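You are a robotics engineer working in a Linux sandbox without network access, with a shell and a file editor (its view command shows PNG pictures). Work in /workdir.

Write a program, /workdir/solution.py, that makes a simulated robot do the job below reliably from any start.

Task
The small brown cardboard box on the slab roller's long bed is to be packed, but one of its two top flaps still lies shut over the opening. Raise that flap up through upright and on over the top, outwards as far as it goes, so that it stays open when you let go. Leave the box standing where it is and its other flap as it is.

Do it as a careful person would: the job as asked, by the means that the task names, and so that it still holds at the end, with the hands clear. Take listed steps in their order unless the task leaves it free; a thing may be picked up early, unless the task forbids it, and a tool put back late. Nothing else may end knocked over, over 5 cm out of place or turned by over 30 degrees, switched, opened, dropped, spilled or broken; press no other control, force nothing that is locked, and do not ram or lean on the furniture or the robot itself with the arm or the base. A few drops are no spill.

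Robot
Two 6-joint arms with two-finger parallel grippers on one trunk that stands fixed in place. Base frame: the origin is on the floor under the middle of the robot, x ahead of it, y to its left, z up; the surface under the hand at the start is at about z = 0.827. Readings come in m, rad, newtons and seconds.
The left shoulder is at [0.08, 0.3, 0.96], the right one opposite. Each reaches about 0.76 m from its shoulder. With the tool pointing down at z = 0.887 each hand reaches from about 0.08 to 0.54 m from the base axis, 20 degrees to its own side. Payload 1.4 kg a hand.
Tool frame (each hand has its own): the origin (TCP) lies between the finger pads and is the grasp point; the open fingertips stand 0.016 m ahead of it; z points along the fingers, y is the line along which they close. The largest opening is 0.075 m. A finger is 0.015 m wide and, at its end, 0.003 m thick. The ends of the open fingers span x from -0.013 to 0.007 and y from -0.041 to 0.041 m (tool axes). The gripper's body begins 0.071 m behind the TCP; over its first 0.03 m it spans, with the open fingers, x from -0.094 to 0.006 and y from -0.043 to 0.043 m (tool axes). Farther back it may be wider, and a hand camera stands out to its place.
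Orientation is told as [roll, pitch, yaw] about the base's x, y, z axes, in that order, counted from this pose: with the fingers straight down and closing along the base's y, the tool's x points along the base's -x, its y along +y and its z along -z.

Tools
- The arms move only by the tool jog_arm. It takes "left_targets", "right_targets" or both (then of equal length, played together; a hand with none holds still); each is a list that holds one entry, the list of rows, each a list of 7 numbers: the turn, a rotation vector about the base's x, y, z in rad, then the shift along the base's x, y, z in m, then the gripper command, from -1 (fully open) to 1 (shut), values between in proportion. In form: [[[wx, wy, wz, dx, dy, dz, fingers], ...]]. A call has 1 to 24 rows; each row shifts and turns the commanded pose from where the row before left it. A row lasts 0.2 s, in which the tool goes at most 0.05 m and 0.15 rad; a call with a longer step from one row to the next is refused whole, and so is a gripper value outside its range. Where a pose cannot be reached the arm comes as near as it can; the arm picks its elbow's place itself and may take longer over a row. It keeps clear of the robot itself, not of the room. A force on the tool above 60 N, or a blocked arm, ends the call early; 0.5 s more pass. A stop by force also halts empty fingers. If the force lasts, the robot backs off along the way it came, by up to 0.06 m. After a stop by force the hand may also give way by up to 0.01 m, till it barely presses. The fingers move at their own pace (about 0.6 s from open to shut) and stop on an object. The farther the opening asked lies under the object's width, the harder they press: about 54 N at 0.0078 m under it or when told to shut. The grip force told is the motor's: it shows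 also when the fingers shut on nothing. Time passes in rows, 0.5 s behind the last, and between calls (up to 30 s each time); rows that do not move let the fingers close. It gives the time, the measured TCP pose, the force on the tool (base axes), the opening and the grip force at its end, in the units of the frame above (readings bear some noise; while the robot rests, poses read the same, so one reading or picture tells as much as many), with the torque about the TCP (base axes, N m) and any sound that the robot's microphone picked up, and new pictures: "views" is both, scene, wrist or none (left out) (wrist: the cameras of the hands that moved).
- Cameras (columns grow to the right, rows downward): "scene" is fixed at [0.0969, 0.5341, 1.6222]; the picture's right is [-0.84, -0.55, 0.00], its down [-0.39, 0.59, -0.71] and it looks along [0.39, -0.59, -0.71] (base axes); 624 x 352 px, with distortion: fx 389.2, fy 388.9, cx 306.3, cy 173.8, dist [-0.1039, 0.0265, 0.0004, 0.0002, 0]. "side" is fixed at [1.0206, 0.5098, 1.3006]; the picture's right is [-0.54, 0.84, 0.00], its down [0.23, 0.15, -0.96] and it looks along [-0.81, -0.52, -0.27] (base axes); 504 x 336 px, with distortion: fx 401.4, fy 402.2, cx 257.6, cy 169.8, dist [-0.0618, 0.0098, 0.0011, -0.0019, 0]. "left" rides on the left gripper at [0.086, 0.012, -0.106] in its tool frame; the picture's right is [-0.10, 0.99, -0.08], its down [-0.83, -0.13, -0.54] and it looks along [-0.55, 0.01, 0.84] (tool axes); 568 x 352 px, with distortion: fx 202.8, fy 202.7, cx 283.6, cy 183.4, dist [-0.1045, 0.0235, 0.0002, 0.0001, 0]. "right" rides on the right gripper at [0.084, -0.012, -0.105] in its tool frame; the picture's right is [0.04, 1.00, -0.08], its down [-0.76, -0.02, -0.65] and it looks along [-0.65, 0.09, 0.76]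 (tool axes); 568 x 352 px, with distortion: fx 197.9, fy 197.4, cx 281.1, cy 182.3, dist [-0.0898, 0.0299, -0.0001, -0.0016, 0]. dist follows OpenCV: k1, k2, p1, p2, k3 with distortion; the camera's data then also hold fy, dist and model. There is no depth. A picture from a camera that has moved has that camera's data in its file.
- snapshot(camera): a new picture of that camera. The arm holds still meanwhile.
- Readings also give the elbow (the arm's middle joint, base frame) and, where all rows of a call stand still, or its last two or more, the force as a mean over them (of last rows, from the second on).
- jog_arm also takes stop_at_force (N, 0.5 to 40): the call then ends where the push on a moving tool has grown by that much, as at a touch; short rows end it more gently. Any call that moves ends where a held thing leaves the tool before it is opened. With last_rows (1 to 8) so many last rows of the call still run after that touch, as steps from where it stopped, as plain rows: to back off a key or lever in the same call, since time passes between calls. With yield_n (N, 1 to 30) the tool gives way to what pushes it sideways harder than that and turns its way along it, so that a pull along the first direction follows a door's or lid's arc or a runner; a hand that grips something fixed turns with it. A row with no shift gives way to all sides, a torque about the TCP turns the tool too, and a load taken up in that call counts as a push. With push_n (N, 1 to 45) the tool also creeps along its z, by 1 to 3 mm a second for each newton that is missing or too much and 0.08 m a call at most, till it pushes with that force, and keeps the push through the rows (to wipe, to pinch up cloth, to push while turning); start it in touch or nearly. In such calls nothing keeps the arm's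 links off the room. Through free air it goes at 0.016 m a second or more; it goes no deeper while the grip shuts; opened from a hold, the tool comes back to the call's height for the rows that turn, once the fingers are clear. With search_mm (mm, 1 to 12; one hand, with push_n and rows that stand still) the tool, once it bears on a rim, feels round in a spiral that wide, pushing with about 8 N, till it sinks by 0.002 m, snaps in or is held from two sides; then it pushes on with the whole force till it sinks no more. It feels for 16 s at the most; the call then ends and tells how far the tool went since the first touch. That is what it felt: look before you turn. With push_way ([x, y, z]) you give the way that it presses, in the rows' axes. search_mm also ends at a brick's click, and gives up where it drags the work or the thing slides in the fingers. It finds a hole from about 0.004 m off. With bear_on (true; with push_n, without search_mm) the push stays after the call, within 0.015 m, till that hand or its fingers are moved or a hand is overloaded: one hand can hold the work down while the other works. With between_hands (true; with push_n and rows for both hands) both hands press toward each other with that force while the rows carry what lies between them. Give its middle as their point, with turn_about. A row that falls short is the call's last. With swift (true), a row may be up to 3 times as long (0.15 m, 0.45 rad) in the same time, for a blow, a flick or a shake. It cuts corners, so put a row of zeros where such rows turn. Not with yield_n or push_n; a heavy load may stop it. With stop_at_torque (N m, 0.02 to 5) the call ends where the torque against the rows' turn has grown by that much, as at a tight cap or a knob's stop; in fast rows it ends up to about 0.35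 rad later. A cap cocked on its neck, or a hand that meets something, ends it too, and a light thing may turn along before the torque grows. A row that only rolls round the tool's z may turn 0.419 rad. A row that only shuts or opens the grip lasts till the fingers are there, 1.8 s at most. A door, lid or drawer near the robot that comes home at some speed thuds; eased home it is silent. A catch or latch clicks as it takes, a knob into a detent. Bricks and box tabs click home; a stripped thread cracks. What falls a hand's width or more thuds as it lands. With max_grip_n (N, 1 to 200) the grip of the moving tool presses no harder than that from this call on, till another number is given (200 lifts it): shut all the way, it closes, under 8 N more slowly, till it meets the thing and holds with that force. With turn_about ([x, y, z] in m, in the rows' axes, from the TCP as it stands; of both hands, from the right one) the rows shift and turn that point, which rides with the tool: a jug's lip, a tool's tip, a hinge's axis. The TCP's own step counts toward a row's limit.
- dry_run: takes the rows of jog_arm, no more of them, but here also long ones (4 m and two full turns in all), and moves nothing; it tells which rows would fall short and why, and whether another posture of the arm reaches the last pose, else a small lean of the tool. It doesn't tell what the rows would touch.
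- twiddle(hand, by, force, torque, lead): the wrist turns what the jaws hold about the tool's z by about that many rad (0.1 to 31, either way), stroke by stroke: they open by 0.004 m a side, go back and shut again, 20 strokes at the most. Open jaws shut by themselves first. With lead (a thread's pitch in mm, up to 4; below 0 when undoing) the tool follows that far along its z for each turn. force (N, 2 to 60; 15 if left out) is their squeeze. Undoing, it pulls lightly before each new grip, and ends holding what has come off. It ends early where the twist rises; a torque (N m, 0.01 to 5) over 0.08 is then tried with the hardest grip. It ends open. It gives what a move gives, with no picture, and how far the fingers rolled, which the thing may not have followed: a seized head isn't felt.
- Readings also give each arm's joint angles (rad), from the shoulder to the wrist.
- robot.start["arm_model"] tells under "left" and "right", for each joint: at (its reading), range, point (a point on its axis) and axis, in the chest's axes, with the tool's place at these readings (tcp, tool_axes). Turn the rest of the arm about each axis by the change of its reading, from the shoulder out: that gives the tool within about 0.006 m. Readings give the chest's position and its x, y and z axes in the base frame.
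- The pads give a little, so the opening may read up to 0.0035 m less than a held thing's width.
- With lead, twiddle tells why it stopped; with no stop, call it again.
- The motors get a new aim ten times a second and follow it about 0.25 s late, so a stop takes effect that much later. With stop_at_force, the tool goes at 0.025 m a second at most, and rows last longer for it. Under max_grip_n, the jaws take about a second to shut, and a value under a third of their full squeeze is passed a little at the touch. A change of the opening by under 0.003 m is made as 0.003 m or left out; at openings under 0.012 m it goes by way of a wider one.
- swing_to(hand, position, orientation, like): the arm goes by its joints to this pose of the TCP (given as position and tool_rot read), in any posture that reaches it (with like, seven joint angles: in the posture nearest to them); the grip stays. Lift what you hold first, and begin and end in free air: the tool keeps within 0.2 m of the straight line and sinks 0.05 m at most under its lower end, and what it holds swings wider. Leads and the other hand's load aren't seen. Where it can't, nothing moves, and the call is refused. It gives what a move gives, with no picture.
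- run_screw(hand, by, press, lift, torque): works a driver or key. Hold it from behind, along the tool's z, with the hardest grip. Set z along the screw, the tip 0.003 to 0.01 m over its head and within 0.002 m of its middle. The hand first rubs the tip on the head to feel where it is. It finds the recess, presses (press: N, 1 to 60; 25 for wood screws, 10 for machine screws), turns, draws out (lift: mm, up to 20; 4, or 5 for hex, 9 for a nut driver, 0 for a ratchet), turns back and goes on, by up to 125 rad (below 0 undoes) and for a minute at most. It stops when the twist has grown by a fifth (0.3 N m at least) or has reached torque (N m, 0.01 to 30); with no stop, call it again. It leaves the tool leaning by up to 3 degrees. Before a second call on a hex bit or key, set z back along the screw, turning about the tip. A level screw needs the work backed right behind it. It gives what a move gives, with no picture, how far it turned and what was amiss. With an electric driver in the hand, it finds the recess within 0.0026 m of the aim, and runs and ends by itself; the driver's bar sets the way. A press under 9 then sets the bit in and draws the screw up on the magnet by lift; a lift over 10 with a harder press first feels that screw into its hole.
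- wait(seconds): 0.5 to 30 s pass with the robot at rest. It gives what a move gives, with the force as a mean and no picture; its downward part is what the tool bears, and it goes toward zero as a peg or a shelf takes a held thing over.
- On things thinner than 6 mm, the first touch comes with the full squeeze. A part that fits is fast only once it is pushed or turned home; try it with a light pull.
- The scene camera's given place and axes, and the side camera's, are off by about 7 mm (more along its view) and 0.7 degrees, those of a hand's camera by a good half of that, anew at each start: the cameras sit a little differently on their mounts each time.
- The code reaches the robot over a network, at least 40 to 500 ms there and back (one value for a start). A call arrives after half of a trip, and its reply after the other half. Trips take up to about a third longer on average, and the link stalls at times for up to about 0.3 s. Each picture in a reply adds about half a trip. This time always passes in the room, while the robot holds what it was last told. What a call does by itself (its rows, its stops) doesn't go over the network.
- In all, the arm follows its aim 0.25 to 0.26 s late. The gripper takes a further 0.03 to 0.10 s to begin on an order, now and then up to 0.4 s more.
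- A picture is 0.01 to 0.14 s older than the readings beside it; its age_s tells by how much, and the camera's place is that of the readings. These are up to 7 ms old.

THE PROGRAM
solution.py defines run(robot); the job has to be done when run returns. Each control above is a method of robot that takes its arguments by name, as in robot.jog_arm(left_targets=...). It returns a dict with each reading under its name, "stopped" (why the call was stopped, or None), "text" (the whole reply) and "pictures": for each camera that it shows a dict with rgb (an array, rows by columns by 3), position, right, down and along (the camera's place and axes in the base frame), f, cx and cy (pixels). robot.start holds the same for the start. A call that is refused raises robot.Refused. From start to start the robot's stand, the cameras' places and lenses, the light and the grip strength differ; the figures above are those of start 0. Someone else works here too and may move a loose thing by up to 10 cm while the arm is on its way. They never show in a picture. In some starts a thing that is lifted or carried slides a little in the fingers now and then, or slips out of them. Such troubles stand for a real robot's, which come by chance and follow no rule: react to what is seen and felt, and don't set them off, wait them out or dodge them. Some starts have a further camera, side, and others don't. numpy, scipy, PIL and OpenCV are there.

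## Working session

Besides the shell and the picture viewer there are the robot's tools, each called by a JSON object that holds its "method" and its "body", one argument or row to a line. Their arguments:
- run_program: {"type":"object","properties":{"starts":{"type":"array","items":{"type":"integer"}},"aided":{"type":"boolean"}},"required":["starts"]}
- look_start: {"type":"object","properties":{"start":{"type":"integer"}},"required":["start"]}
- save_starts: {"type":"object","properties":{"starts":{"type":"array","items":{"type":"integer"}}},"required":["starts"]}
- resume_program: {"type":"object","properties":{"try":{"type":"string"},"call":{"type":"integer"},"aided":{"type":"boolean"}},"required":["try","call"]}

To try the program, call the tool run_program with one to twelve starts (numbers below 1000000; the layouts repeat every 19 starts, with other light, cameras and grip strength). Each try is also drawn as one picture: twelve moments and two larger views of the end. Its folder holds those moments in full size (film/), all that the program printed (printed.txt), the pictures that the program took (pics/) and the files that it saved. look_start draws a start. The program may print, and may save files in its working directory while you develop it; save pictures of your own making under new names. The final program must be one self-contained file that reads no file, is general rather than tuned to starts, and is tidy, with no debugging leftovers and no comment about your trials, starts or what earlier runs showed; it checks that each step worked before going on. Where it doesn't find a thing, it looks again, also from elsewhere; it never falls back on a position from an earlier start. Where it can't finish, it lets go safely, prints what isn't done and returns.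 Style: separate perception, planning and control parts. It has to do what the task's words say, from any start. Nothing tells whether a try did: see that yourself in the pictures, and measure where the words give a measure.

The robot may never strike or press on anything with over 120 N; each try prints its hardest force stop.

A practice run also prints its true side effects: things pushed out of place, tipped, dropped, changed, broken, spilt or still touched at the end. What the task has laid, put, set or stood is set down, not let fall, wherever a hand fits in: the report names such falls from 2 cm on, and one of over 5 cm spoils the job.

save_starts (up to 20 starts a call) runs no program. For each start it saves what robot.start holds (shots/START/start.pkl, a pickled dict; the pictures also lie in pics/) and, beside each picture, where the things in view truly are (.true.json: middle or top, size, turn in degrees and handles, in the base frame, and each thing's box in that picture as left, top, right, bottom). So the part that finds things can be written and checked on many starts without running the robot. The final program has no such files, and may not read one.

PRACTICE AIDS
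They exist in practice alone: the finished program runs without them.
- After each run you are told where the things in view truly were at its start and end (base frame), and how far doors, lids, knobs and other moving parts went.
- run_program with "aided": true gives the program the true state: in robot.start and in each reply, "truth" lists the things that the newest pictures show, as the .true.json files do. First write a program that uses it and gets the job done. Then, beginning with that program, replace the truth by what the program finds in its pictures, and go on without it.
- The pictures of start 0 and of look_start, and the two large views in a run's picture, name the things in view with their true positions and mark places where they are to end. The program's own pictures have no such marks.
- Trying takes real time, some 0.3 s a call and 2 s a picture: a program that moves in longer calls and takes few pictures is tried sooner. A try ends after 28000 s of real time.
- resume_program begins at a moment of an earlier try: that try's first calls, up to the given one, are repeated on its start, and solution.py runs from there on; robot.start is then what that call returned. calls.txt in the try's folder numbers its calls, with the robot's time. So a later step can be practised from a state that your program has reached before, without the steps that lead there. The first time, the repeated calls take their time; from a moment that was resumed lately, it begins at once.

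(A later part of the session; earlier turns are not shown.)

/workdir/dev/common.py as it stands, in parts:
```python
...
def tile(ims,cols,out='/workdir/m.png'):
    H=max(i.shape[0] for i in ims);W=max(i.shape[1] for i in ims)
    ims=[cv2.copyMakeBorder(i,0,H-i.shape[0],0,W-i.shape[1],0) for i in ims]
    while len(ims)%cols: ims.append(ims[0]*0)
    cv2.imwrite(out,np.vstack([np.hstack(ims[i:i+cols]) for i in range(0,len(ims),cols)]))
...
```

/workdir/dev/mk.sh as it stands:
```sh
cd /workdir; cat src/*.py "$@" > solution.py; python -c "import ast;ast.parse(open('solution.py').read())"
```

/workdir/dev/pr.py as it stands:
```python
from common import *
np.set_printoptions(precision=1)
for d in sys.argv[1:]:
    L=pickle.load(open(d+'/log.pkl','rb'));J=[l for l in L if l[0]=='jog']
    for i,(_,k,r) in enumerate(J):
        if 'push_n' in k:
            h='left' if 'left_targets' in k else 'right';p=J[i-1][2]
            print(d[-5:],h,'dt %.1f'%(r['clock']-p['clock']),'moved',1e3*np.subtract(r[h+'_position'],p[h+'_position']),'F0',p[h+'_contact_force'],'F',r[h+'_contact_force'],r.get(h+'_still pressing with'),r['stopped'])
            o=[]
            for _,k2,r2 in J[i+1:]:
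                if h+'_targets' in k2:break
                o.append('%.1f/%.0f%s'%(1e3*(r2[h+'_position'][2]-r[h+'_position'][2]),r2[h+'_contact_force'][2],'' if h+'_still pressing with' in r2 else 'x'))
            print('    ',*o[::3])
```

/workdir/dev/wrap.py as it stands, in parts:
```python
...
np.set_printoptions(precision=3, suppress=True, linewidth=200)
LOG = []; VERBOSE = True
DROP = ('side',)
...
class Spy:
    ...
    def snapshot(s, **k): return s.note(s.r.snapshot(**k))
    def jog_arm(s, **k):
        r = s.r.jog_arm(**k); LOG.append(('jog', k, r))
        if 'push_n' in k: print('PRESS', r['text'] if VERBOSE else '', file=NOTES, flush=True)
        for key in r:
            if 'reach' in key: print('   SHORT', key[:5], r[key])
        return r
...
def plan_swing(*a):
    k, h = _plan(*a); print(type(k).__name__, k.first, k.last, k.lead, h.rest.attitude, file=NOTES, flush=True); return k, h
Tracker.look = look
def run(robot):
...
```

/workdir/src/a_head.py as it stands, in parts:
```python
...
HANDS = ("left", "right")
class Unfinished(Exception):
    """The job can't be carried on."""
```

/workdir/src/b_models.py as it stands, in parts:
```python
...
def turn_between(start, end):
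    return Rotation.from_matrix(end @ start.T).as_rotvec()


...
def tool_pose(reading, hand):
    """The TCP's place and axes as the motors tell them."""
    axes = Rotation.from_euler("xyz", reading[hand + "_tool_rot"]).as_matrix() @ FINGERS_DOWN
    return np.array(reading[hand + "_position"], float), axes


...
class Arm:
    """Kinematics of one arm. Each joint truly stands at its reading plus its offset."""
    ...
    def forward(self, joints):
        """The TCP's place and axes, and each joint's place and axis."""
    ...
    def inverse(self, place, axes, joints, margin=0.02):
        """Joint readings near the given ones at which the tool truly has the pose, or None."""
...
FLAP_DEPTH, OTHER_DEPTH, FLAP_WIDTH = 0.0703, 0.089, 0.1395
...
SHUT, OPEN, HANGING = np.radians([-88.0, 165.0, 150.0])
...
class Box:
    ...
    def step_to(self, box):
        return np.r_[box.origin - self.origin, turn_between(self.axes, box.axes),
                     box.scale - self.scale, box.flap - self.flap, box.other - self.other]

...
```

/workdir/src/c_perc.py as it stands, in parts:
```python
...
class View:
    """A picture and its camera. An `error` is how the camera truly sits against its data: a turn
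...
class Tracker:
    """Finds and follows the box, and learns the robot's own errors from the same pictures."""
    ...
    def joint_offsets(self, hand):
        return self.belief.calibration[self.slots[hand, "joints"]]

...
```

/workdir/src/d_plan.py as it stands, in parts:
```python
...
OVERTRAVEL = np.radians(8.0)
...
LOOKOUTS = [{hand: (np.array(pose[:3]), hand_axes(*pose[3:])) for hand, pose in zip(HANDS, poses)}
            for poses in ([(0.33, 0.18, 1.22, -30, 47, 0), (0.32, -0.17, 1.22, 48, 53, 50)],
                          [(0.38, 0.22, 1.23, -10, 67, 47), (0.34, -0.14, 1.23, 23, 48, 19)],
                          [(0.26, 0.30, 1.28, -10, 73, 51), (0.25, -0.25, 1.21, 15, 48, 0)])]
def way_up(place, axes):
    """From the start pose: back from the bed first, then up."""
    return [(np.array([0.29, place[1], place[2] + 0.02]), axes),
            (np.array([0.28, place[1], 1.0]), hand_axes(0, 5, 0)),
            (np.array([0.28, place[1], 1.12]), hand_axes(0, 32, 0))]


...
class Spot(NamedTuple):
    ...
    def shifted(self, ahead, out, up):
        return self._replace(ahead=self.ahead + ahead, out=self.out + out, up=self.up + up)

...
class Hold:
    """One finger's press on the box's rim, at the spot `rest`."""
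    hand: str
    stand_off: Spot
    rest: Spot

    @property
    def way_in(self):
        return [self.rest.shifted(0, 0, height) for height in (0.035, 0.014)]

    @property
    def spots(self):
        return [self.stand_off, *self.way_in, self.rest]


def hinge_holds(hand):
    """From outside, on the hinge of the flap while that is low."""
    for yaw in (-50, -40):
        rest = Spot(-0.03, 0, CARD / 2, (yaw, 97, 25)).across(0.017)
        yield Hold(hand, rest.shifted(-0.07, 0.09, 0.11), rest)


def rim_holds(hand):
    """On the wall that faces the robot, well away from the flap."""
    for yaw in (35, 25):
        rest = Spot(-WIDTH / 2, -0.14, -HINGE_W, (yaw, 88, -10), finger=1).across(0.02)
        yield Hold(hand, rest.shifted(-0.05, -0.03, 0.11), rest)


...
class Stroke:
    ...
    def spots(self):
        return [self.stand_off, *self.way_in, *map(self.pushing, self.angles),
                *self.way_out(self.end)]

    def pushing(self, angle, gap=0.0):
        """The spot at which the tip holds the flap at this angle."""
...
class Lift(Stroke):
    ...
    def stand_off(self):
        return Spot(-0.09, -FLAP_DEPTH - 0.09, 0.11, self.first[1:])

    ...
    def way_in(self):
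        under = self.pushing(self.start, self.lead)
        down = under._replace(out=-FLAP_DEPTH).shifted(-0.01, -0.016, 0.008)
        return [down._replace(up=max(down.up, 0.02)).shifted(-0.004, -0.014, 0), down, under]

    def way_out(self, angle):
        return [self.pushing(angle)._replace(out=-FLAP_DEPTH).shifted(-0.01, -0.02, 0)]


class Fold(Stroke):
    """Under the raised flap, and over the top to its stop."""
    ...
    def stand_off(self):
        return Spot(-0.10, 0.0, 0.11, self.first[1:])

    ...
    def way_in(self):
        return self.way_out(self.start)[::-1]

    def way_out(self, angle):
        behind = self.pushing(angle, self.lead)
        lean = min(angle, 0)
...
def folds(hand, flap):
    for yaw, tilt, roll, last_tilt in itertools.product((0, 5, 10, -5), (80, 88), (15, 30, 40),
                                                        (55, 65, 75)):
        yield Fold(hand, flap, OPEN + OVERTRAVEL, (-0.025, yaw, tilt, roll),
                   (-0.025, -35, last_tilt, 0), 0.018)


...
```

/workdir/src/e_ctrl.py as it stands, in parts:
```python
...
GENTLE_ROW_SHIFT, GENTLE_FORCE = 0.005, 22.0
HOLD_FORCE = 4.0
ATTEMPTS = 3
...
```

View /workdir/m.png

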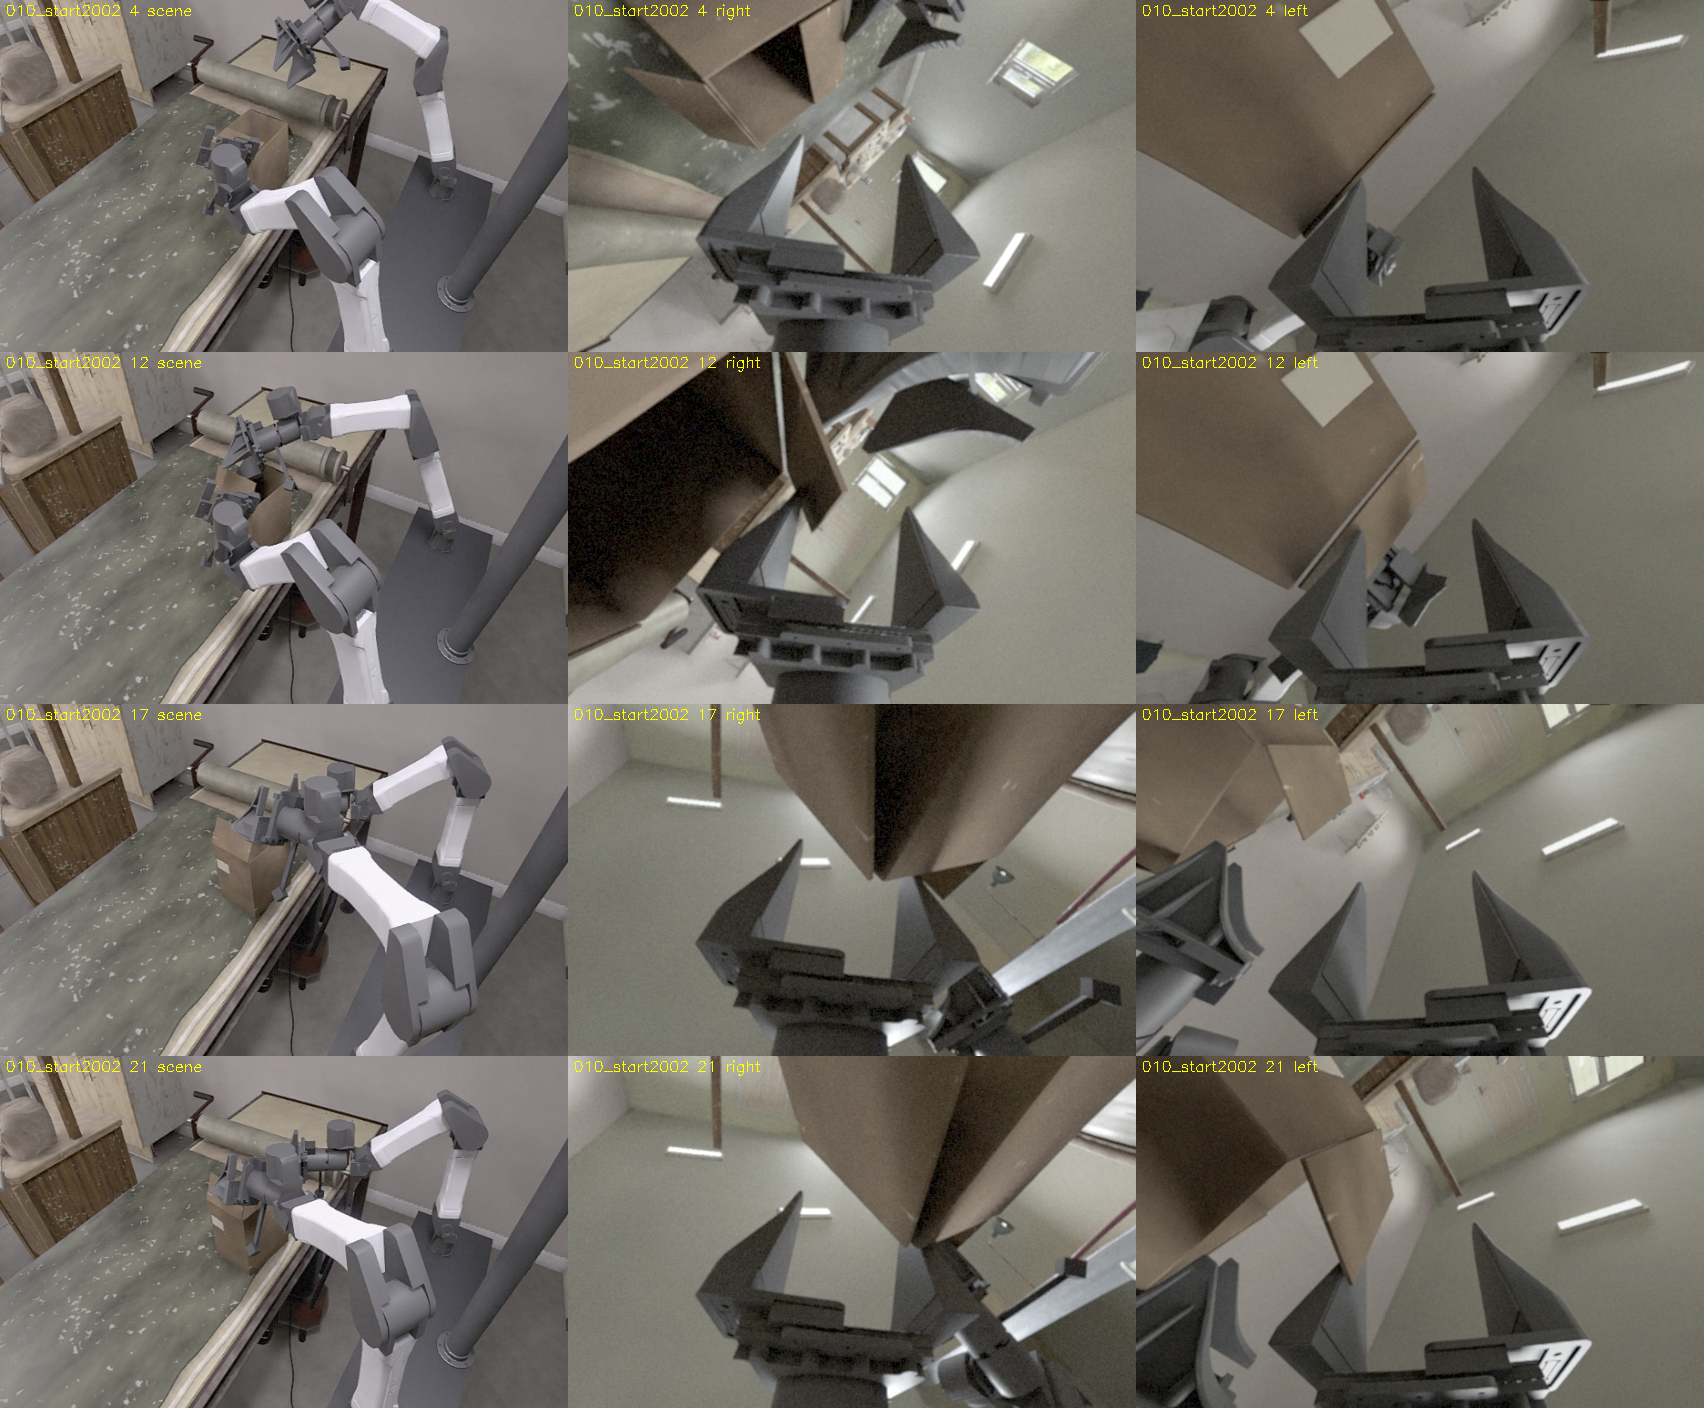

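```bash
cd /workdir && sed -i 's/^HOLD_FORCE = 4.0/HOLD_FORCE = 9.0/' src/e_ctrl.py && sed -i 's/VERBOSE = True/VERBOSE = False/' dev/wrap.py && sh dev/mk.sh dev/wrap.py
```

```text
(no output)
```

{"method": "run_program", "body": {
  "starts": [2002,2011],
  "aided": true
}}

```text
start 2002: the program ran to its end; ended at 358 s after 202 calls; force stops 0; side effects: none; picture: runs/011_start2002/film.png
truly, at the start (base frame, m): cardboard box right flap middle [0.575, 0.026, 1.033], turned to -88.0 degrees (shut -88.0, open 165.0); cardboard box left flap middle [0.57, -0.14, 0.995], turned to 150.5 degrees (shut -88.0, open 165.0); small cardboard box middle [0.569, -0.03, 0.935], turned 89.0 degrees; slab roller mat middle [0.791, 0.212, 0.834], its own corners [[1.119, -0.293, 0.836], [1.082, 0.734, 0.839], [0.472, 0.718, 0.836], [0.508, -0.309, 0.836]], 100% lying open; hardboard shim middle [0.81, -0.363, 0.831], turned 92.0 degrees; slab roller crank middle [0.8, -0.431, 0.891], turned to -0.0 degrees (shut 0.0, open 1260.0); slab roller carriage middle [0.794, -0.452, 0.798], slid to -0.0 (shut 0.0, open 1.1)
truly, at the end (base frame, m): cardboard box right flap middle [0.592, 0.116, 1.063], turned to 20.0 degrees (shut -88.0, open 165.0); cardboard box left flap middle [0.544, -0.092, 0.996], turned to 150.7 degrees (shut -88.0, open 165.0); small cardboard box middle [0.565, 0.016, 0.935], turned 78.0 degrees
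truly, parts that move: cardboard box right flap turns from -88 (shut) to 165 (open) degrees: -88 at the start, -88 to 20 on the way, 20 at the end; cardboard box left flap turns from -88 (shut) to 165 (open) degrees: 150.5 at the start, 150.5 to 150.7 on the way, 150.7 at the end; slab roller crank turns from 0 (shut) to 1260 (open) degrees: -0 at the start, -0 to -0 on the way, -0 at the end; slab roller carriage slides from 0 (shut) to 1100 (open) mm: -0 at the start, -0 to -0 on the way, -0 at the end
Backing off: the flap did not follow the finger
Backing off: the flap did not follow the finger
The flap is not fully open: the flap stays short of its stop

start 2011: the program ran to its end; ended at 239 s after 163 calls; force stops 0; side effects: none; picture: runs/011_start2011/film.png
truly, at the start (base frame, m): cardboard box right flap middle [0.565, -0.029, 1.043], turned to -88.0 degrees (shut -88.0, open 165.0); cardboard box left flap middle [0.544, -0.212, 1.0], turned to 151.0 degrees (shut -88.0, open 165.0); small cardboard box middle [0.554, -0.09, 0.934], turned 84.0 degrees; hardboard shim middle [0.759, -0.448, 0.819], turned 87.0 degrees; slab roller crank middle [0.743, -0.514, 0.88], turned to -0.0 degrees (shut 0.0, open 1260.0); slab roller carriage middle [0.734, -0.534, 0.786], slid to -0.0 (shut 0.0, open 1.1); slab roller mat middle [0.797, 0.126, 0.823], its own corners [[1.073, -0.408, 0.824], [1.137, 0.617, 0.828], [0.528, 0.661, 0.824], [0.463, -0.364, 0.825]], 100% lying open
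truly, at the end (base frame, m): cardboard box right flap middle [0.571, 0.007, 1.005], turned to 165.0 degrees (shut -88.0, open 165.0); cardboard box left flap middle [0.542, -0.223, 1.0], turned to 151.6 degrees (shut -88.0, open 165.0); small cardboard box middle [0.554, -0.101, 0.934], turned 83.0 degrees
truly, parts that move: cardboard box right flap turns from -88 (shut) to 165 (open) degrees: -88 at the start, -88 to 165 on the way, 165 at the end; cardboard box left flap turns from -88 (shut) to 165 (open) degrees: 151 at the start, 151 to 151.6 on the way, 151.6 at the end; slab roller crank turns from 0 (shut) to 1260 (open) degrees: -0 at the start, -0 to -0 on the way, -0 at the end; slab roller carriage slides from 0 (shut) to 1100 (open) mm: -0 at the start, -0 to -0 on the way, -0 at the end
The flap is folded out to its stop and stays there.
```

```bash
cd /workdir && export OMP_NUM_THREADS=1 OPENBLAS_NUM_THREADS=1 && cat runs/011*/notes.txt; python dev/pr.py runs/011*
```

```text
t 11 ok sup0.49 crl est -89 true -88 err[ 5 -4  2] mv[0 0 0] [0 0 0] cpu17
Lift (0.015, 52, 58, 72) (0, 45, 75, 64) 0.028 (-50, 97, 25)
t 35 ok sup0.48 crl est -89 true -88 err[ 5 -2  1] mv[0 0 0] [0 0 0]
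t 43 ok sup0.53 crl est -88 true -88 err[ 4 -2  1] mv[0 0 0] [0 0 0]
t 50 ok sup0.53 crl est -88 true -88 err[ 4 -1  1] mv[0 0 0] [0 0 0]
PRESS 
t 56 ok sup0.51 crl est -88 true -88 err[ 5 -2  0] mv[1 0 0] [0 0 0]
t 63 ok sup0.52 crl est -88 true -88 err[ 5 -2  0] mv[1 0 0] [0 0 0]
t 72 ok sup0.54 crl est -88 true -88 err[ 4 -1  1] mv[1 0 0] [0 0 0]
t 80 ok sup0.53 crl est -88 true -88 err[ 4 -2  1] mv[1 0 0] [0 0 0]
t 90 ok sup0.49 crl est -73 cmd -78 true -73 err[ 4 -1  1] mv[ 0 -1  0] [0 0 0]
t 96 ok sup0.49 crl est -66 cmd -67 true -66 err[ 4 -1  1] mv[-4 -3  1] [ 0 -1 -3]
t104 ok sup0.49 crl est -65 cmd -56 true -58 err[ 3 -3  2] mv[-4 -3  1] [ 0 -1 -4]
t113 ok sup0.49 crl est -45 cmd -46 true -43 err[ 4 -2  3] mv[-4 -4  0] [ 0 -1 -4]
t119 ok sup0.50 crl est -34 cmd -35 true -34 err[ 4 -2  3] mv[-4 -4  0] [ 0 -1 -4]
t138 ok sup0.46 crl est -34 true -33 err[ 3 -4  1] mv[-1 -4  0] [ 0  0 -3]
Fold (-0.025, 0, 88, 30) (-0.025, -35, 55, 0) 0.018 (35, 88, -10)
t146 ok sup0.56 crl est -32 true -33 err[ 5 -3  2] mv[-1 -4  0] [ 0  0 -3]
t154 ok sup0.53 crl est -32 true -33 err[ 2 -1  1] mv[-1 -4  0] [ 0  0 -3]
t160 ok sup0.52 crl est -34 true -33 err[0 0 0] mv[-1 -4  0] [ 0  0 -3]
PRESS 
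t166 ok sup0.52 crl est -33 true -33 err[0 0 0] mv[-2 -4  0] [ 0 -1 -4]
t174 ok sup0.55 crl est -32 true -33 err[-1  0  0] mv[-1 -4  0] [ 0  0 -4]
t184 ok sup0.57 crl est -33 true -33 err[-1  1  0] mv[-1 -4  0] [ 0  0 -4]
t193 ok sup0.60 crl est -30 cmd -21 true -30 err[0 0 1] mv[-2  4  1] [ 1  0 -4]
t202 ok sup0.57 crl est -23 cmd  -9 true -24 err[-1  0  1] mv[-1 15  0] [ 0 -1 -4]
t211 ok sup0.55 crl est -22 cmd   4 true -23 err[-1  1  0] mv[-4 23  1] [ 0 -1 -7]
t228 ok sup0.45 crl est -23 true -23 err[ 2  0 -2] mv[-5 24  0] [ 0  0 -7] cpu19
Fold (-0.025, 0, 88, 15) (-0.025, -35, 55, 0) 0.018 (35, 88, -10)
t252 ok sup0.55 crl est -22 true -23 err[ 2 -1 -1] mv[-5 24  0] [ 0  0 -7]
t260 ok sup0.56 crl est -22 true -23 err[ 1 -2 -1] mv[-5 24  0] [ 0  0 -7]
t267 ok sup0.54 crl est -23 true -23 err[-1 -1  0] mv[-5 24  0] [ 0  0 -7]
PRESS 
t273 ok sup0.55 crl est -23 true -23 err[-2 -2  0] mv[-4 24  0] [-1 -1 -7]
t280 ok sup0.56 crl est -23 true -23 err[-2 -2  0] mv[-4 24  0] [ 0 -1 -7]
t289 ok sup0.58 crl est -24 true -23 err[-1 -1  1] mv[-4 24  0] [ 0 -1 -7]
t299 ok sup0.62 crl est -14 cmd -11 true -15 err[-2 -2  0] mv[-6 31  1] [-1  0 -9]
t309 ok sup0.60 crl est  -6 cmd  14 true  -7 err[-2 -2  1] mv[-6 40  1] [ -1   0 -10]
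t326 ok sup0.50 crl est  20 cmd  50 true  19 err[-1 -3  1] mv[-5 51  2] [ -2  -1 -11] cpu17
t356 ok sup0.47 crl est  23 true  20 err[ 0 -3  0] mv[-5 46  0] [ -1  -1 -11]
t 10 ok sup0.54 crl est -88 true -88 err[4 1 7] mv[0 0 0] [0 0 0] cpu18
Lift (0.015, 52, 58, 72) (0, 45, 75, 64) 0.028 (-50, 97, 25)
t 34 ok sup0.62 crl est -88 true -88 err[3 2 5] mv[0 0 0] [0 0 0]
t 41 ok sup0.62 crl est -88 true -88 err[2 1 5] mv[0 0 0] [0 0 0]
t 48 ok sup0.62 crl est -88 true -88 err[1 1 5] mv[0 0 0] [0 0 0]
PRESS 
t 54 ok sup0.62 crl est -88 true -88 err[1 1 5] mv[0 0 0] [0 0 0]
t 60 ok sup0.58 crl est -88 true -88 err[3 3 4] mv[1 0 0] [0 0 0]
t 66 ok sup0.61 crl est -88 true -88 err[3 2 4] mv[1 0 0] [0 0 0]
t 74 ok sup0.55 cr est -88 true -88 err[4 2 5] mv[1 0 0] [0 0 0]
t 81 ok sup0.56 crl est -74 cmd -77 true -74 err[4 2 5] mv[ 1 -1  0] [0 1 0]
t 86 ok sup0.57 crl est -65 cmd -67 true -65 err[3 3 4] mv[ 1 -2  0] [0 1 0]
t 92 ok sup0.54 crl est -56 cmd -56 true -56 err[3 2 3] mv[ 1 -2  0] [0 1 0]
t 98 ok sup0.54 crl est -40 cmd -46 true -41 err[2 2 3] mv[ 2 -3  0] [ 0  0 -1]
t103 ok sup0.52 crl est -32 cmd -35 true -31 err[2 1 3] mv[ 2 -4  0] [ 0  0 -1]
t118 ok sup0.53 crl est -34 true -33 err[2 1 2] mv[ 0 -2  0] [ 0  0 -1]
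Fold (-0.025, 0, 88, 30) (-0.025, -35, 55, 0) 0.018 (35, 88, -10)
t126 ok sup0.57 crl est -33 true -33 err[5 1 1] mv[ 0 -2  0] [ 0  0 -1]
t133 ok sup0.58 crl est -34 true -33 err[5 2 0] mv[ 0 -2  0] [ 0  0 -1]
t138 ok sup0.59 crl est -34 true -33 err[ 4  2 -1] mv[ 0 -2  0] [ 0  0 -1]
PRESS 
t144 ok sup0.60 crl est -33 true -33 err[ 4  3 -2] mv[ 0 -2  0] [ 0  0 -1]
t150 ok sup0.63 crl est -33 true -33 err[ 3  3 -2] mv[ 1 -2  0] [ 0  0 -1]
t159 ok sup0.62 crl est -33 true -33 err[ 3  3 -2] mv[ 1 -2  0] [ 0  0 -1]
t166 ok sup0.60 crl est -28 cmd -21 true -28 err[ 2  3 -1] mv[0 0 0] [ 0  0 -1]
t171 ok sup0.58 crl est -15 cmd  -8 true -15 err[ 2  4 -2] mv[0 2 1] [-1 -1  0]
t177 ok sup0.58 crl est   1 cmd   5 true  -0 err[ 3  3 -2] mv[0 4 1] [-1  0 -1]
t187 ok sup0.60 crl est  35 cmd  44 true  35 err[ 3  4 -1] mv[0 6 1] [-2  0 -2]
t197 ok sup0.60 crl est  85 cmd  82 true  84 err[ 3  4 -2] mv[0 7 2] [-2  0 -1]
t208 ok sup0.56 crl est 125 cmd 121 true 128 err[ 2  5 -2] mv[0 1 0] [ 0  0 -1]
t218 ok sup0.59 crl est 163 cmd 160 true 163 err[ 2  5 -2] mv[ 0 -1  1] [ 1  0 -1]
t238 ok sup0.52 crl est 163 true 165 err[ 4  5 -1] mv[  0 -11   0] [ 0  0 -1]
t2002 left dt 5.9 moved [-0.2  0.6 -8. ] F0 [2.6, 0.5, 1.1] F [1.0, 0.7, 2.3] 9 None
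     0.3/4 0.3/4 0.3/4 2.4/3 3.2/4 4.9/4 5.0/3
t2002 right dt 5.8 moved [-0.3  0.  -6.9] F0 [0.4, -2.2, 1.8] F [0.6, -1.7, 2.7] 9 None
     -9.6/3 -9.6/3 -9.1/3 -8.5/2 -8.1/3 -7.6/3
t2002 right dt 5.8 moved [ 0.1  0.2 -8.7] F0 [-0.3, -0.1, 2.7] F [-0.3, -0.6, 2.3] 9 None
     -6.6/2 -6.6/2 -5.7/2 -5.6/2 -4.9/3 -4.9/3 -3.0/2 -3.1/2 -3.9/2
t2011 left dt 5.2 moved [ 0.  -0.2 -8.8] F0 [-2.4, 1.4, 1.6] F [0.2, 1.1, 2.2] 9 None
     -4.4/4 -4.4/2 -4.4/4 -0.9/4 2.7/3 2.4/2
t2011 right dt 5.3 moved [ 0.   0.8 -6.3] F0 [1.8, 0.2, 3.1] F [-1.8, -1.2, 1.5] 9 None
     -13.4/2 -13.4/2 -13.4/3 -12.3/2 -11.5/2 -11.3/2 -10.8/2 -10.8/2 -10.8/2 -10.8/1 -10.8/3 -10.8/2 -10.8/3
```

```bash
cd /workdir && grep -n push runs/011_start2002/calls.txt | cut -c1-250; head -5 runs/011_start2002/calls.txt | cut -c1-200; cat > solution.py <<'E'
import numpy as np
np.set_printoptions(precision=1,suppress=True)
def run(robot):
    p0=[None]
    def go(tag,rows,**k):
        r=robot.jog_arm(right_targets=[[list(x)+[-1] for x in rows]],**k)
        if p0[0] is None:p0[0]=np.array(r['right_position'])
        print(tag,r['clock'],1e3*(r['right_position']-p0[0]),r['right_tool_rot'],r['right_contact_force'],r['stopped'],{k:v for k,v in r.items() if 'press' in k or 'push' in k or 'reach' in k or 'crept' in k})
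    Z=[0]*6
    go('still',[Z])
    go('push24',[Z]*24,push_n=6,push_way=[0,0,-1],bear_on=True)
    r=robot.wait(seconds=5);print(r['right_contact_force'],1e3*(r['right_position']-p0[0]))
    go('push24',[Z]*24,push_n=9,push_way=[0,0,-1],bear_on=True)
    r=robot.wait(seconds=5);print(r['right_contact_force'],1e3*(r['right_position']-p0[0]))
    go('still',[Z]*2)
    go('still',[Z]*2)
    for i in range(4):go('up10',[[0,0,0,0,0,0.01]])
    for i in range(3):go('down30',[[0,0,0,0,0,-0.005]]*6)
E
```

```text
1 1.8 s jog_arm
2 3.5 s jog_arm
3 5.3 s jog_arm
4 7.1 s jog_arm
5 8.9 s jog_arm
```

```bash
cd /workdir && awk '$2>155 && $2<168' runs/011_start2002/calls.txt
```

```text
88 155.5 s snapshot
89 160.2 s jog_arm
90 160.5 s snapshot
91 161.1 s snapshot
92 161.7 s snapshot
93 166.0 s jog_arm
94 166.4 s snapshot
95 166.9 s snapshot
96 167.5 s snapshot
```

{"method": "resume_program", "body": {
  "try": "011_start2002",
  "call": 92,
  "aided": true
}}

```text
start 2002: the program ran to its end; ended at 200 s after 14 calls; force stops 0; side effects: card box is still touched; picture: runs/012_start2002/film.png
truly, at the start (base frame, m): cardboard box right flap middle [0.575, 0.026, 1.033], turned to -88.0 degrees (shut -88.0, open 165.0); cardboard box left flap middle [0.57, -0.14, 0.995], turned to 150.5 degrees (shut -88.0, open 165.0); small cardboard box middle [0.569, -0.03, 0.935], turned 89.0 degrees; slab roller mat middle [0.791, 0.212, 0.834], its own corners [[1.119, -0.293, 0.836], [1.082, 0.734, 0.839], [0.472, 0.718, 0.836], [0.508, -0.309, 0.836]], 100% lying open; hardboard shim middle [0.81, -0.363, 0.831], turned 92.0 degrees; slab roller crank middle [0.8, -0.431, 0.891], turned to -0.0 degrees (shut 0.0, open 1260.0); slab roller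 carriage middle [0.794, -0.452, 0.798], slid to -0.0 (shut 0.0, open 1.1)
truly, at the end (base frame, m): cardboard box right flap middle [0.593, 0.044, 1.059], turned to -33.1 degrees (shut -88.0, open 165.0); cardboard box left flap middle [0.575, -0.137, 0.994], turned to 150.6 degrees (shut -88.0, open 165.0); small cardboard box middle [0.582, -0.027, 0.934], turned 85.0 degrees; hardboard shim middle [0.81, -0.363, 0.831], turned 92.0 degrees
truly, parts that move: cardboard box right flap turns from -88 (shut) to 165 (open) degrees: -88 at the start, -88 to -33 on the way, -33.1 at the end; cardboard box left flap turns from -88 (shut) to 165 (open) degrees: 150.5 at the start, 150.5 to 150.6 on the way, 150.6 at the end; slab roller crank turns from 0 (shut) to 1260 (open) degrees: -0 at the start, -0 to -0 on the way, -0 at the end; slab roller carriage slides from 0 (shut) to 1100 (open) mm: -0 at the start, -0 to -0 on the way, -0 at the end
still 163.0 [0. 0. 0.] [-1.464, -1.414, 1.985] [-0.5, -0.9, 1.7] None {}
push24 168.7 [  2.    1.8 -16.4] [-2.051, -1.388, 2.564] [-1.9, -1.9, 5.8] None {'right_still pressing with': 6}
[-3.0, -1.6, 7.2] [  3.4   2.8 -16.2]
push24 180.2 [  5.    4.4 -16. ] [-2.517, -1.292, 3.023] [-3.9, -3.3, 8.8] None {'right_still pressing with': 9}
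[-4.9, -2.9, 10.6] [  4.9   5.  -16.9]
still 187.4 [  5.2   4.8 -17. ] [-2.59, -1.257, 3.096] [-3.5, -2.3, 10.3] None {}
still 188.7 [  5.2   4.8 -17. ] [-2.59, -1.257, 3.096] [-3.4, -2.2, 10.1] None {}
up10 189.8 [  4.8   4.6 -17.3] [-2.562, -1.276, 3.068] [0.9, -1.1, 6.7] None {}
up10 190.9 [  5.3   4.  -17.1] [-2.513, -1.302, 3.02] [0.6, -0.1, 4.4] None {}
up10 192.0 [  5.5   3.7 -17.4] [-2.449, -1.33, 2.955] [-0.6, -0.5, 3.6] None {}
up10 193.1 [  3.9   4.1 -17.7] [-2.368, -1.356, 2.878] [-0.7, -1.6, 3.4] None {}
down30 195.2 [  5.5   5.1 -17.1] [-2.543, -1.288, 3.048] [-4.2, -2.4, 10.8] None {}
down30 197.3 [  5.7   5.2 -18. ] [-2.672, -1.198, -3.11] [-3.9, -2.5, 11.7] None {}
down30 199.3 [  3.8   5.8 -18. ] [-2.768, -1.101, -3.018] [-5.2, -3.7, 14.0] None {}
```

```bash
cd /workdir && cat > src/e_ctrl.py <<'E'

# ---------------------------------------------------------------------------------------------
# Control
# ---------------------------------------------------------------------------------------------

FINGERS_OPEN, FINGERS_NARROW = -1.0, 0.8
MOST_ROWS = 24
ROW_SHIFT, ROW_TURN = 0.03, 0.12
GENTLE_ROW_SHIFT, GENTLE_FORCE = 0.005, 22.0
HOLD_FORCE = 6.5
HOLD_MISSED = 0.032                     # the pressing finger has sunk this far from its hover
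ATTEMPTS = 6
FULLY_OPEN = OPEN - np.radians(3.5)
FLAP_LOST = np.radians(25.0)            # the flap lags the fingertip by this much
BOX_MOVED = 0.02


class Blocked(Exception):
    """A step did not work out."""


class Driver:
    """Moves the arms from posture to posture and takes the pictures."""

    def __init__(self, robot):
        self.robot, self.reading = robot, robot.start
        self.arms = {hand: Arm(robot.start, hand) for hand in HANDS}
        self.cameras = list(robot.start["pictures"])
        self.fingers = FINGERS_OPEN
        self.pressing = None

    def views(self):
        pictures = {name: self.robot.snapshot(camera=name)["pictures"][name]
                    for name in self.cameras}
        return [View(name, picture, self.reading) for name, picture in pictures.items()]

    def posture(self, hand):
        return self.arms[hand].joints(self.reading)

    def height(self, hand):
        return self.reading[hand + "_position"][2]

    def set_fingers(self, command):
        self.fingers = command
        self.send({hand: np.zeros((2, 6)) for hand in HANDS})

    def rows(self, hand, goal, count):
        """Turns and shifts that lead the arm's joints evenly to the goal."""
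        poses = [self.arms[hand].forward(joints)
                 for joints in np.linspace(self.posture(hand), goal, count + 1)]
        return np.array([np.r_[turn_between(a[1], b[1]), b[0] - a[0]]
                         for a, b in zip(poses, poses[1:])])

    def send(self, rows, **options):
        targets = {hand + "_targets": [[[*row, self.fingers] for row in hand_rows.tolist()]]
                   for hand, hand_rows in rows.items()}
        self.reading = self.robot.jog_arm(**targets, **options)
        if self.reading["stopped"]:
            raise Blocked(self.reading["stopped"])

    def press(self, hand):
        """Lower the hand until it bears on something, and leave it pressing."""
        self.pressing, lowest = hand, self.height(hand) - HOLD_MISSED
        for _ in range(4):
            self.send({hand: np.zeros((7, 6))},
                      push_n=HOLD_FORCE, push_way=[0, 0, -1], bear_on=True)
            if self.height(hand) < lowest:
                raise Blocked("the holding finger has missed the rim")

    def ease_off(self):
        """Raise the pressing hand straight up until its soft joints have sprung back."""
        hand, self.pressing = self.pressing, None
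        clear = self.height(hand) + 0.006
        for _ in range(6):
            self.send({hand: np.tile([0, 0, 0, 0, 0, GENTLE_ROW_SHIFT], (4, 1))})
            if self.height(hand) > clear:
                break

    def move(self, goals, gentle=False, tolerance=0.012):
        """Bring the arms to these postures, and make up for what the soft joints fall short."""
        if self.pressing in goals:
            self.ease_off()
        options = {"stop_at_force": GENTLE_FORCE} if gentle else {}
        longest = np.array([ROW_TURN, GENTLE_ROW_SHIFT if gentle else ROW_SHIFT])
        for _ in range(3):
            tenths = np.array([self.rows(hand, goal, 10) for hand, goal in goals.items()])
            count = int(10 * (np.linalg.norm(tenths.reshape(-1, 2, 3), axis=2) / longest).max()) + 1
            rows = {hand: self.rows(hand, goal, count) for hand, goal in goals.items()}
            for first in range(0, count, MOST_ROWS):
                self.send({hand: rows[hand][first:first + MOST_ROWS] for hand in rows}, **options)
            miss = max(np.linalg.norm(self.rows(hand, goal, 1)[0, 3:])
                       for hand, goal in goals.items())
            if miss < tolerance:
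                break
        if miss > 0.025:
            raise Blocked("an arm did not get to its goal")


class Job:
    def __init__(self, robot):
        self.driver = Driver(robot)
        self.arms = self.driver.arms
        self.tracker = Tracker(self.arms, self.driver.cameras)
        self.lookouts = [{hand: self.posture_for(hand, pose) for hand, pose in poses.items()}
                         for poses in LOOKOUTS]

    @property
    def box(self):
        return self.tracker.box

    def posture_for(self, hand, pose):
        posture = self.arms[hand].inverse(*pose, self.driver.posture(hand))
        if posture is None:
            raise Blocked("a pose is out of the %s arm's reach" % hand)
        return posture

    def look(self, flap=None, touched=False):
        """Update the box and the arms' offsets from new pictures; tells whether it was seen."""
        seen = self.tracker.look(self.driver.views(), flap, touched)
        for hand, arm in self.arms.items():
            arm.offsets = self.tracker.joint_offsets(hand)
        return seen

    def raise_hands(self):
        self.driver.set_fingers(FINGERS_NARROW)
        for poses in zip(*(way_up(*tool_pose(self.driver.reading, hand)) for hand in HANDS)):
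            self.driver.move({hand: self.posture_for(hand, pose)
                              for hand, pose in zip(HANDS, poses)})
        self.driver.set_fingers(FINGERS_OPEN)

    def survey(self, touched=False):
        for postures in self.lookouts:
            self.driver.move(postures)
            if self.look(touched=touched):
                return
        raise Unfinished("the box can't be seen")

    def check_box(self, expected, flap=None, touched=True):
        """Look, and give the stroke up unless the box and the flap are where they should be."""
        if not self.look(flap, touched):
            raise Blocked("lost sight of the box")
        if np.linalg.norm(self.box.origin - expected.origin) > BOX_MOVED:
            raise Blocked("the box has moved")
        if flap is not None and self.box.flap < flap - FLAP_LOST:
            raise Blocked("the flap did not follow the finger")

    def come_in(self, hand, spots, way_back):
        """Go from spot to spot with a look after each, and note the way back."""
        for number, spot in enumerate(spots):
            near = number > 0
            way_back.insert(0, self.driver.posture(hand))
            self.driver.move({hand: self.posture_for(hand, spot.pose(self.box))}, near, 0.003)
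            self.check_box(self.box, touched=near)

    def sweep(self, stroke, way_back):
        """Push the flap round its hinge, and keep the way back up to date."""
        hand, box = stroke.hand, self.box

        def postures(*spots):
            return [self.posture_for(hand, spot.pose(box)) for spot in spots]

        for number, angle in enumerate(stroke.angles, 1):
            goal, *way_back[:-1] = postures(stroke.pushing(angle), *stroke.escape(angle))
            self.driver.move({hand: goal}, gentle=True, tolerance=0.003)
            if angle < 0 or number % 3 == 0:
                self.check_box(box, flap=angle)
        way_back[:-1] = postures(*stroke.way_out)

    def swing(self, stroke, hold):
        ways_back = {stroke.hand: [], hold.hand: []}
        try:
            self.driver.move({plan.hand: self.posture_for(plan.hand, plan.stand_off.pose(self.box))
                              for plan in (stroke, hold)})
            self.check_box(self.box, touched=False)
            self.come_in(hold.hand, hold.way_in, ways_back[hold.hand])
            self.driver.press(hold.hand)
            self.come_in(stroke.hand, stroke.way_in, ways_back[stroke.hand])
            self.sweep(stroke, ways_back[stroke.hand])
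        except Blocked as trouble:
            print("Backing off:", trouble)
        for hand, postures in ways_back.items():
            for posture in postures:
                self.driver.move({hand: posture})
                PROBE(self)

    def open_flap(self):
        self.raise_hands()
        self.survey()
        for _ in range(ATTEMPTS):
            self.swing(*plan_swing(self.box, self.arms))
            self.survey(touched=True)
            if self.box.flap >= FULLY_OPEN:
                return
        raise Unfinished("the flap stays short of its stop")


def run(robot):
    try:
        Job(robot).open_flap()
        print("The flap is folded out to its stop and stays there.")
    except (Unfinished, Blocked, robot.Refused) as trouble:
        print("The flap is not fully open:", trouble)
E
python - <<'E'
s=open('src/d_plan.py').read()
s=s.replace('''*map(self.pushing, self.angles),
                *self.way_out(self.end)]''','''*map(self.pushing, self.angles), *self.way_out]''')
s=s.replace('''    def way_out(self, angle):
        return [self.pushing(angle)._replace(out=-FLAP_DEPTH).shifted(-0.01, -0.02, 0)]
''','''    @property
    def way_out(self):
        return [self.pushing(self.end)._replace(out=-FLAP_DEPTH).shifted(-0.01, -0.02, 0)]

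    def escape(self, angle):
        """Down again first, in case the box hangs on the finger."""
        return self.way_in[::-1]
''')
s=s.replace('''        return self.way_out(self.start)[::-1]

    def way_out(self, angle):
''','''        return self.escape(self.start)[::-1]

    @property
    def way_out(self):
        return self.escape(self.end)

    def escape(self, angle):
        """Back from the flap, and up along it."""
''')
s=s.replace('(yaw, 97, 25)','(yaw, 92, 25)').replace('(yaw, 88, -10)','(yaw, 83, -10)')
s=s.replace('''    for yaw, tilt, roll, last_tilt in itertools.product((0, 5, 10, -5), (80, 88), (15, 30, 40),
                                                        (55, 65, 75)):
        yield Fold(hand, flap, OPEN + OVERTRAVEL, (-0.025, yaw, tilt, roll),
                   (-0.025, -35, last_tilt, 0), 0.018)''','''    for tilt in (55, 65, 75):
        last = (-0.025, -35, tilt, 0)
        for first in (last, *itertools.product([-0.025], (-15, 0, 5, 10), (80, 88), (15, 30, 40))):
            yield Fold(hand, flap, OPEN + OVERTRAVEL, first, last, 0.018)''')
open('src/d_plan.py','w').write(s)
s=open('src/e_ctrl.py').read()
s=s.replace("                PROBE(self)\n","")
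open('src/e_ctrl.py','w').write(s)
w=open('dev/wrap.py').read()
w=w.replace("        if 'push_n' in k: print('PRESS', r['text'] if VERBOSE else '', file=NOTES, flush=True)\n","")
w=w.replace("Tracker.look = look",'''def probe(tag):
    if not SPY.first: return
    for c in ('scene', 'right'): SPY.snapshot(camera=c)
    m = SPY.first.step_to(SPY.true); print('    ', tag, 'true %.1f mv%s %s' % (np.degrees(SPY.true.flap), (m[:3] * 1e3).round().astype(int), np.degrees(m[3:6]).round().astype(int)), file=NOTES, flush=True)
def probed(f, before=False):
    def g(*a, **k):
        if before: probe('before ' + f.__name__)
        f(*a, **k); probe(f.__name__)
    return g
Job.sweep = probed(Job.sweep); Driver.ease_off = probed(Driver.ease_off, True)
Tracker.look = look''')
open('dev/wrap.py','w').write(w)
p=open('dev/pr.py').read()
p=p.replace("if 'push_n' in k:","if 'push_n' in k and 'push_n' not in J[i+1][1]:").replace("p=J[i-1][2]","p=next(j[2] for j in J[i::-1] if 'push_n' not in j[1])")
open('dev/pr.py','w').write(p)
E
sh dev/mk.sh dev/wrap.py
```

```text
(no output)
```

{"method": "run_program", "body": {
  "starts": [2002,2011],
  "aided": true
}}

```text
start 2002: the program ran to its end; ended at 610 s after 388 calls; force stops 0; side effects: none; picture: runs/013_start2002/film.png
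truly, at the start (base frame, m): cardboard box right flap middle [0.575, 0.026, 1.033], turned to -88.0 degrees (shut -88.0, open 165.0); cardboard box left flap middle [0.57, -0.14, 0.995], turned to 150.5 degrees (shut -88.0, open 165.0); small cardboard box middle [0.569, -0.03, 0.935], turned 89.0 degrees; slab roller mat middle [0.791, 0.212, 0.834], its own corners [[1.119, -0.293, 0.836], [1.082, 0.734, 0.839], [0.472, 0.718, 0.836], [0.508, -0.309, 0.836]], 100% lying open; hardboard shim middle [0.81, -0.363, 0.831], turned 92.0 degrees; slab roller crank middle [0.8, -0.431, 0.891], turned to -0.0 degrees (shut 0.0, open 1260.0); slab roller carriage middle [0.794, -0.452, 0.798], slid to -0.0 (shut 0.0, open 1.1)
truly, at the end (base frame, m): cardboard box right flap middle [0.597, 0.075, 0.999], turned to 162.5 degrees (shut -88.0, open 165.0); cardboard box left flap middle [0.595, -0.136, 0.994], turned to 150.8 degrees (shut -88.0, open 165.0); small cardboard box middle [0.594, -0.025, 0.935], turned 90.0 degrees
truly, parts that move: cardboard box right flap turns from -88 (shut) to 165 (open) degrees: -88 at the start, -88 to 162.5 on the way, 162.5 at the end; cardboard box left flap turns from -88 (shut) to 165 (open) degrees: 150.5 at the start, 150.5 to 150.8 on the way, 150.8 at the end; slab roller crank turns from 0 (shut) to 1260 (open) degrees: -0 at the start, -0 to -0 on the way, -0 at the end; slab roller carriage slides from 0 (shut) to 1100 (open) mm: -0 at the start, -0 to -0 on the way, -0 at the end
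The flap is not fully open: the flap stays short of its stop

start 2011: the program ran to its end; ended at 249 s after 182 calls; force stops 0; side effects: none; picture: runs/013_start2011/film.png
truly, at the start (base frame, m): cardboard box right flap middle [0.565, -0.029, 1.043], turned to -88.0 degrees (shut -88.0, open 165.0); cardboard box left flap middle [0.544, -0.212, 1.0], turned to 151.0 degrees (shut -88.0, open 165.0); small cardboard box middle [0.554, -0.09, 0.934], turned 84.0 degrees; hardboard shim middle [0.759, -0.448, 0.819], turned 87.0 degrees; slab roller crank middle [0.743, -0.514, 0.88], turned to -0.0 degrees (shut 0.0, open 1260.0); slab roller carriage middle [0.734, -0.534, 0.786], slid to -0.0 (shut 0.0, open 1.1); slab roller mat middle [0.797, 0.126, 0.823], its own corners [[1.073, -0.408, 0.824], [1.137, 0.617, 0.828], [0.528, 0.661, 0.824], [0.463, -0.364, 0.825]], 100% lying open
truly, at the end (base frame, m): cardboard box right flap middle [0.577, 0.013, 1.005], turned to 165.0 degrees (shut -88.0, open 165.0); cardboard box left flap middle [0.548, -0.217, 1.0], turned to 151.7 degrees (shut -88.0, open 165.0); small cardboard box middle [0.56, -0.095, 0.934], turned 83.0 degrees
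truly, parts that move: cardboard box right flap turns from -88 (shut) to 165 (open) degrees: -88 at the start, -88 to 165 on the way, 165 at the end; cardboard box left flap turns from -88 (shut) to 165 (open) degrees: 151 at the start, 151 to 151.7 on the way, 151.7 at the end; slab roller crank turns from 0 (shut) to 1260 (open) degrees: -0 at the start, -0 to -0 on the way, -0 at the end; slab roller carriage slides from 0 (shut) to 1100 (open) mm: -0 at the start, -0 to -0 on the way, -0 at the end
The flap is folded out to its stop and stays there.
```

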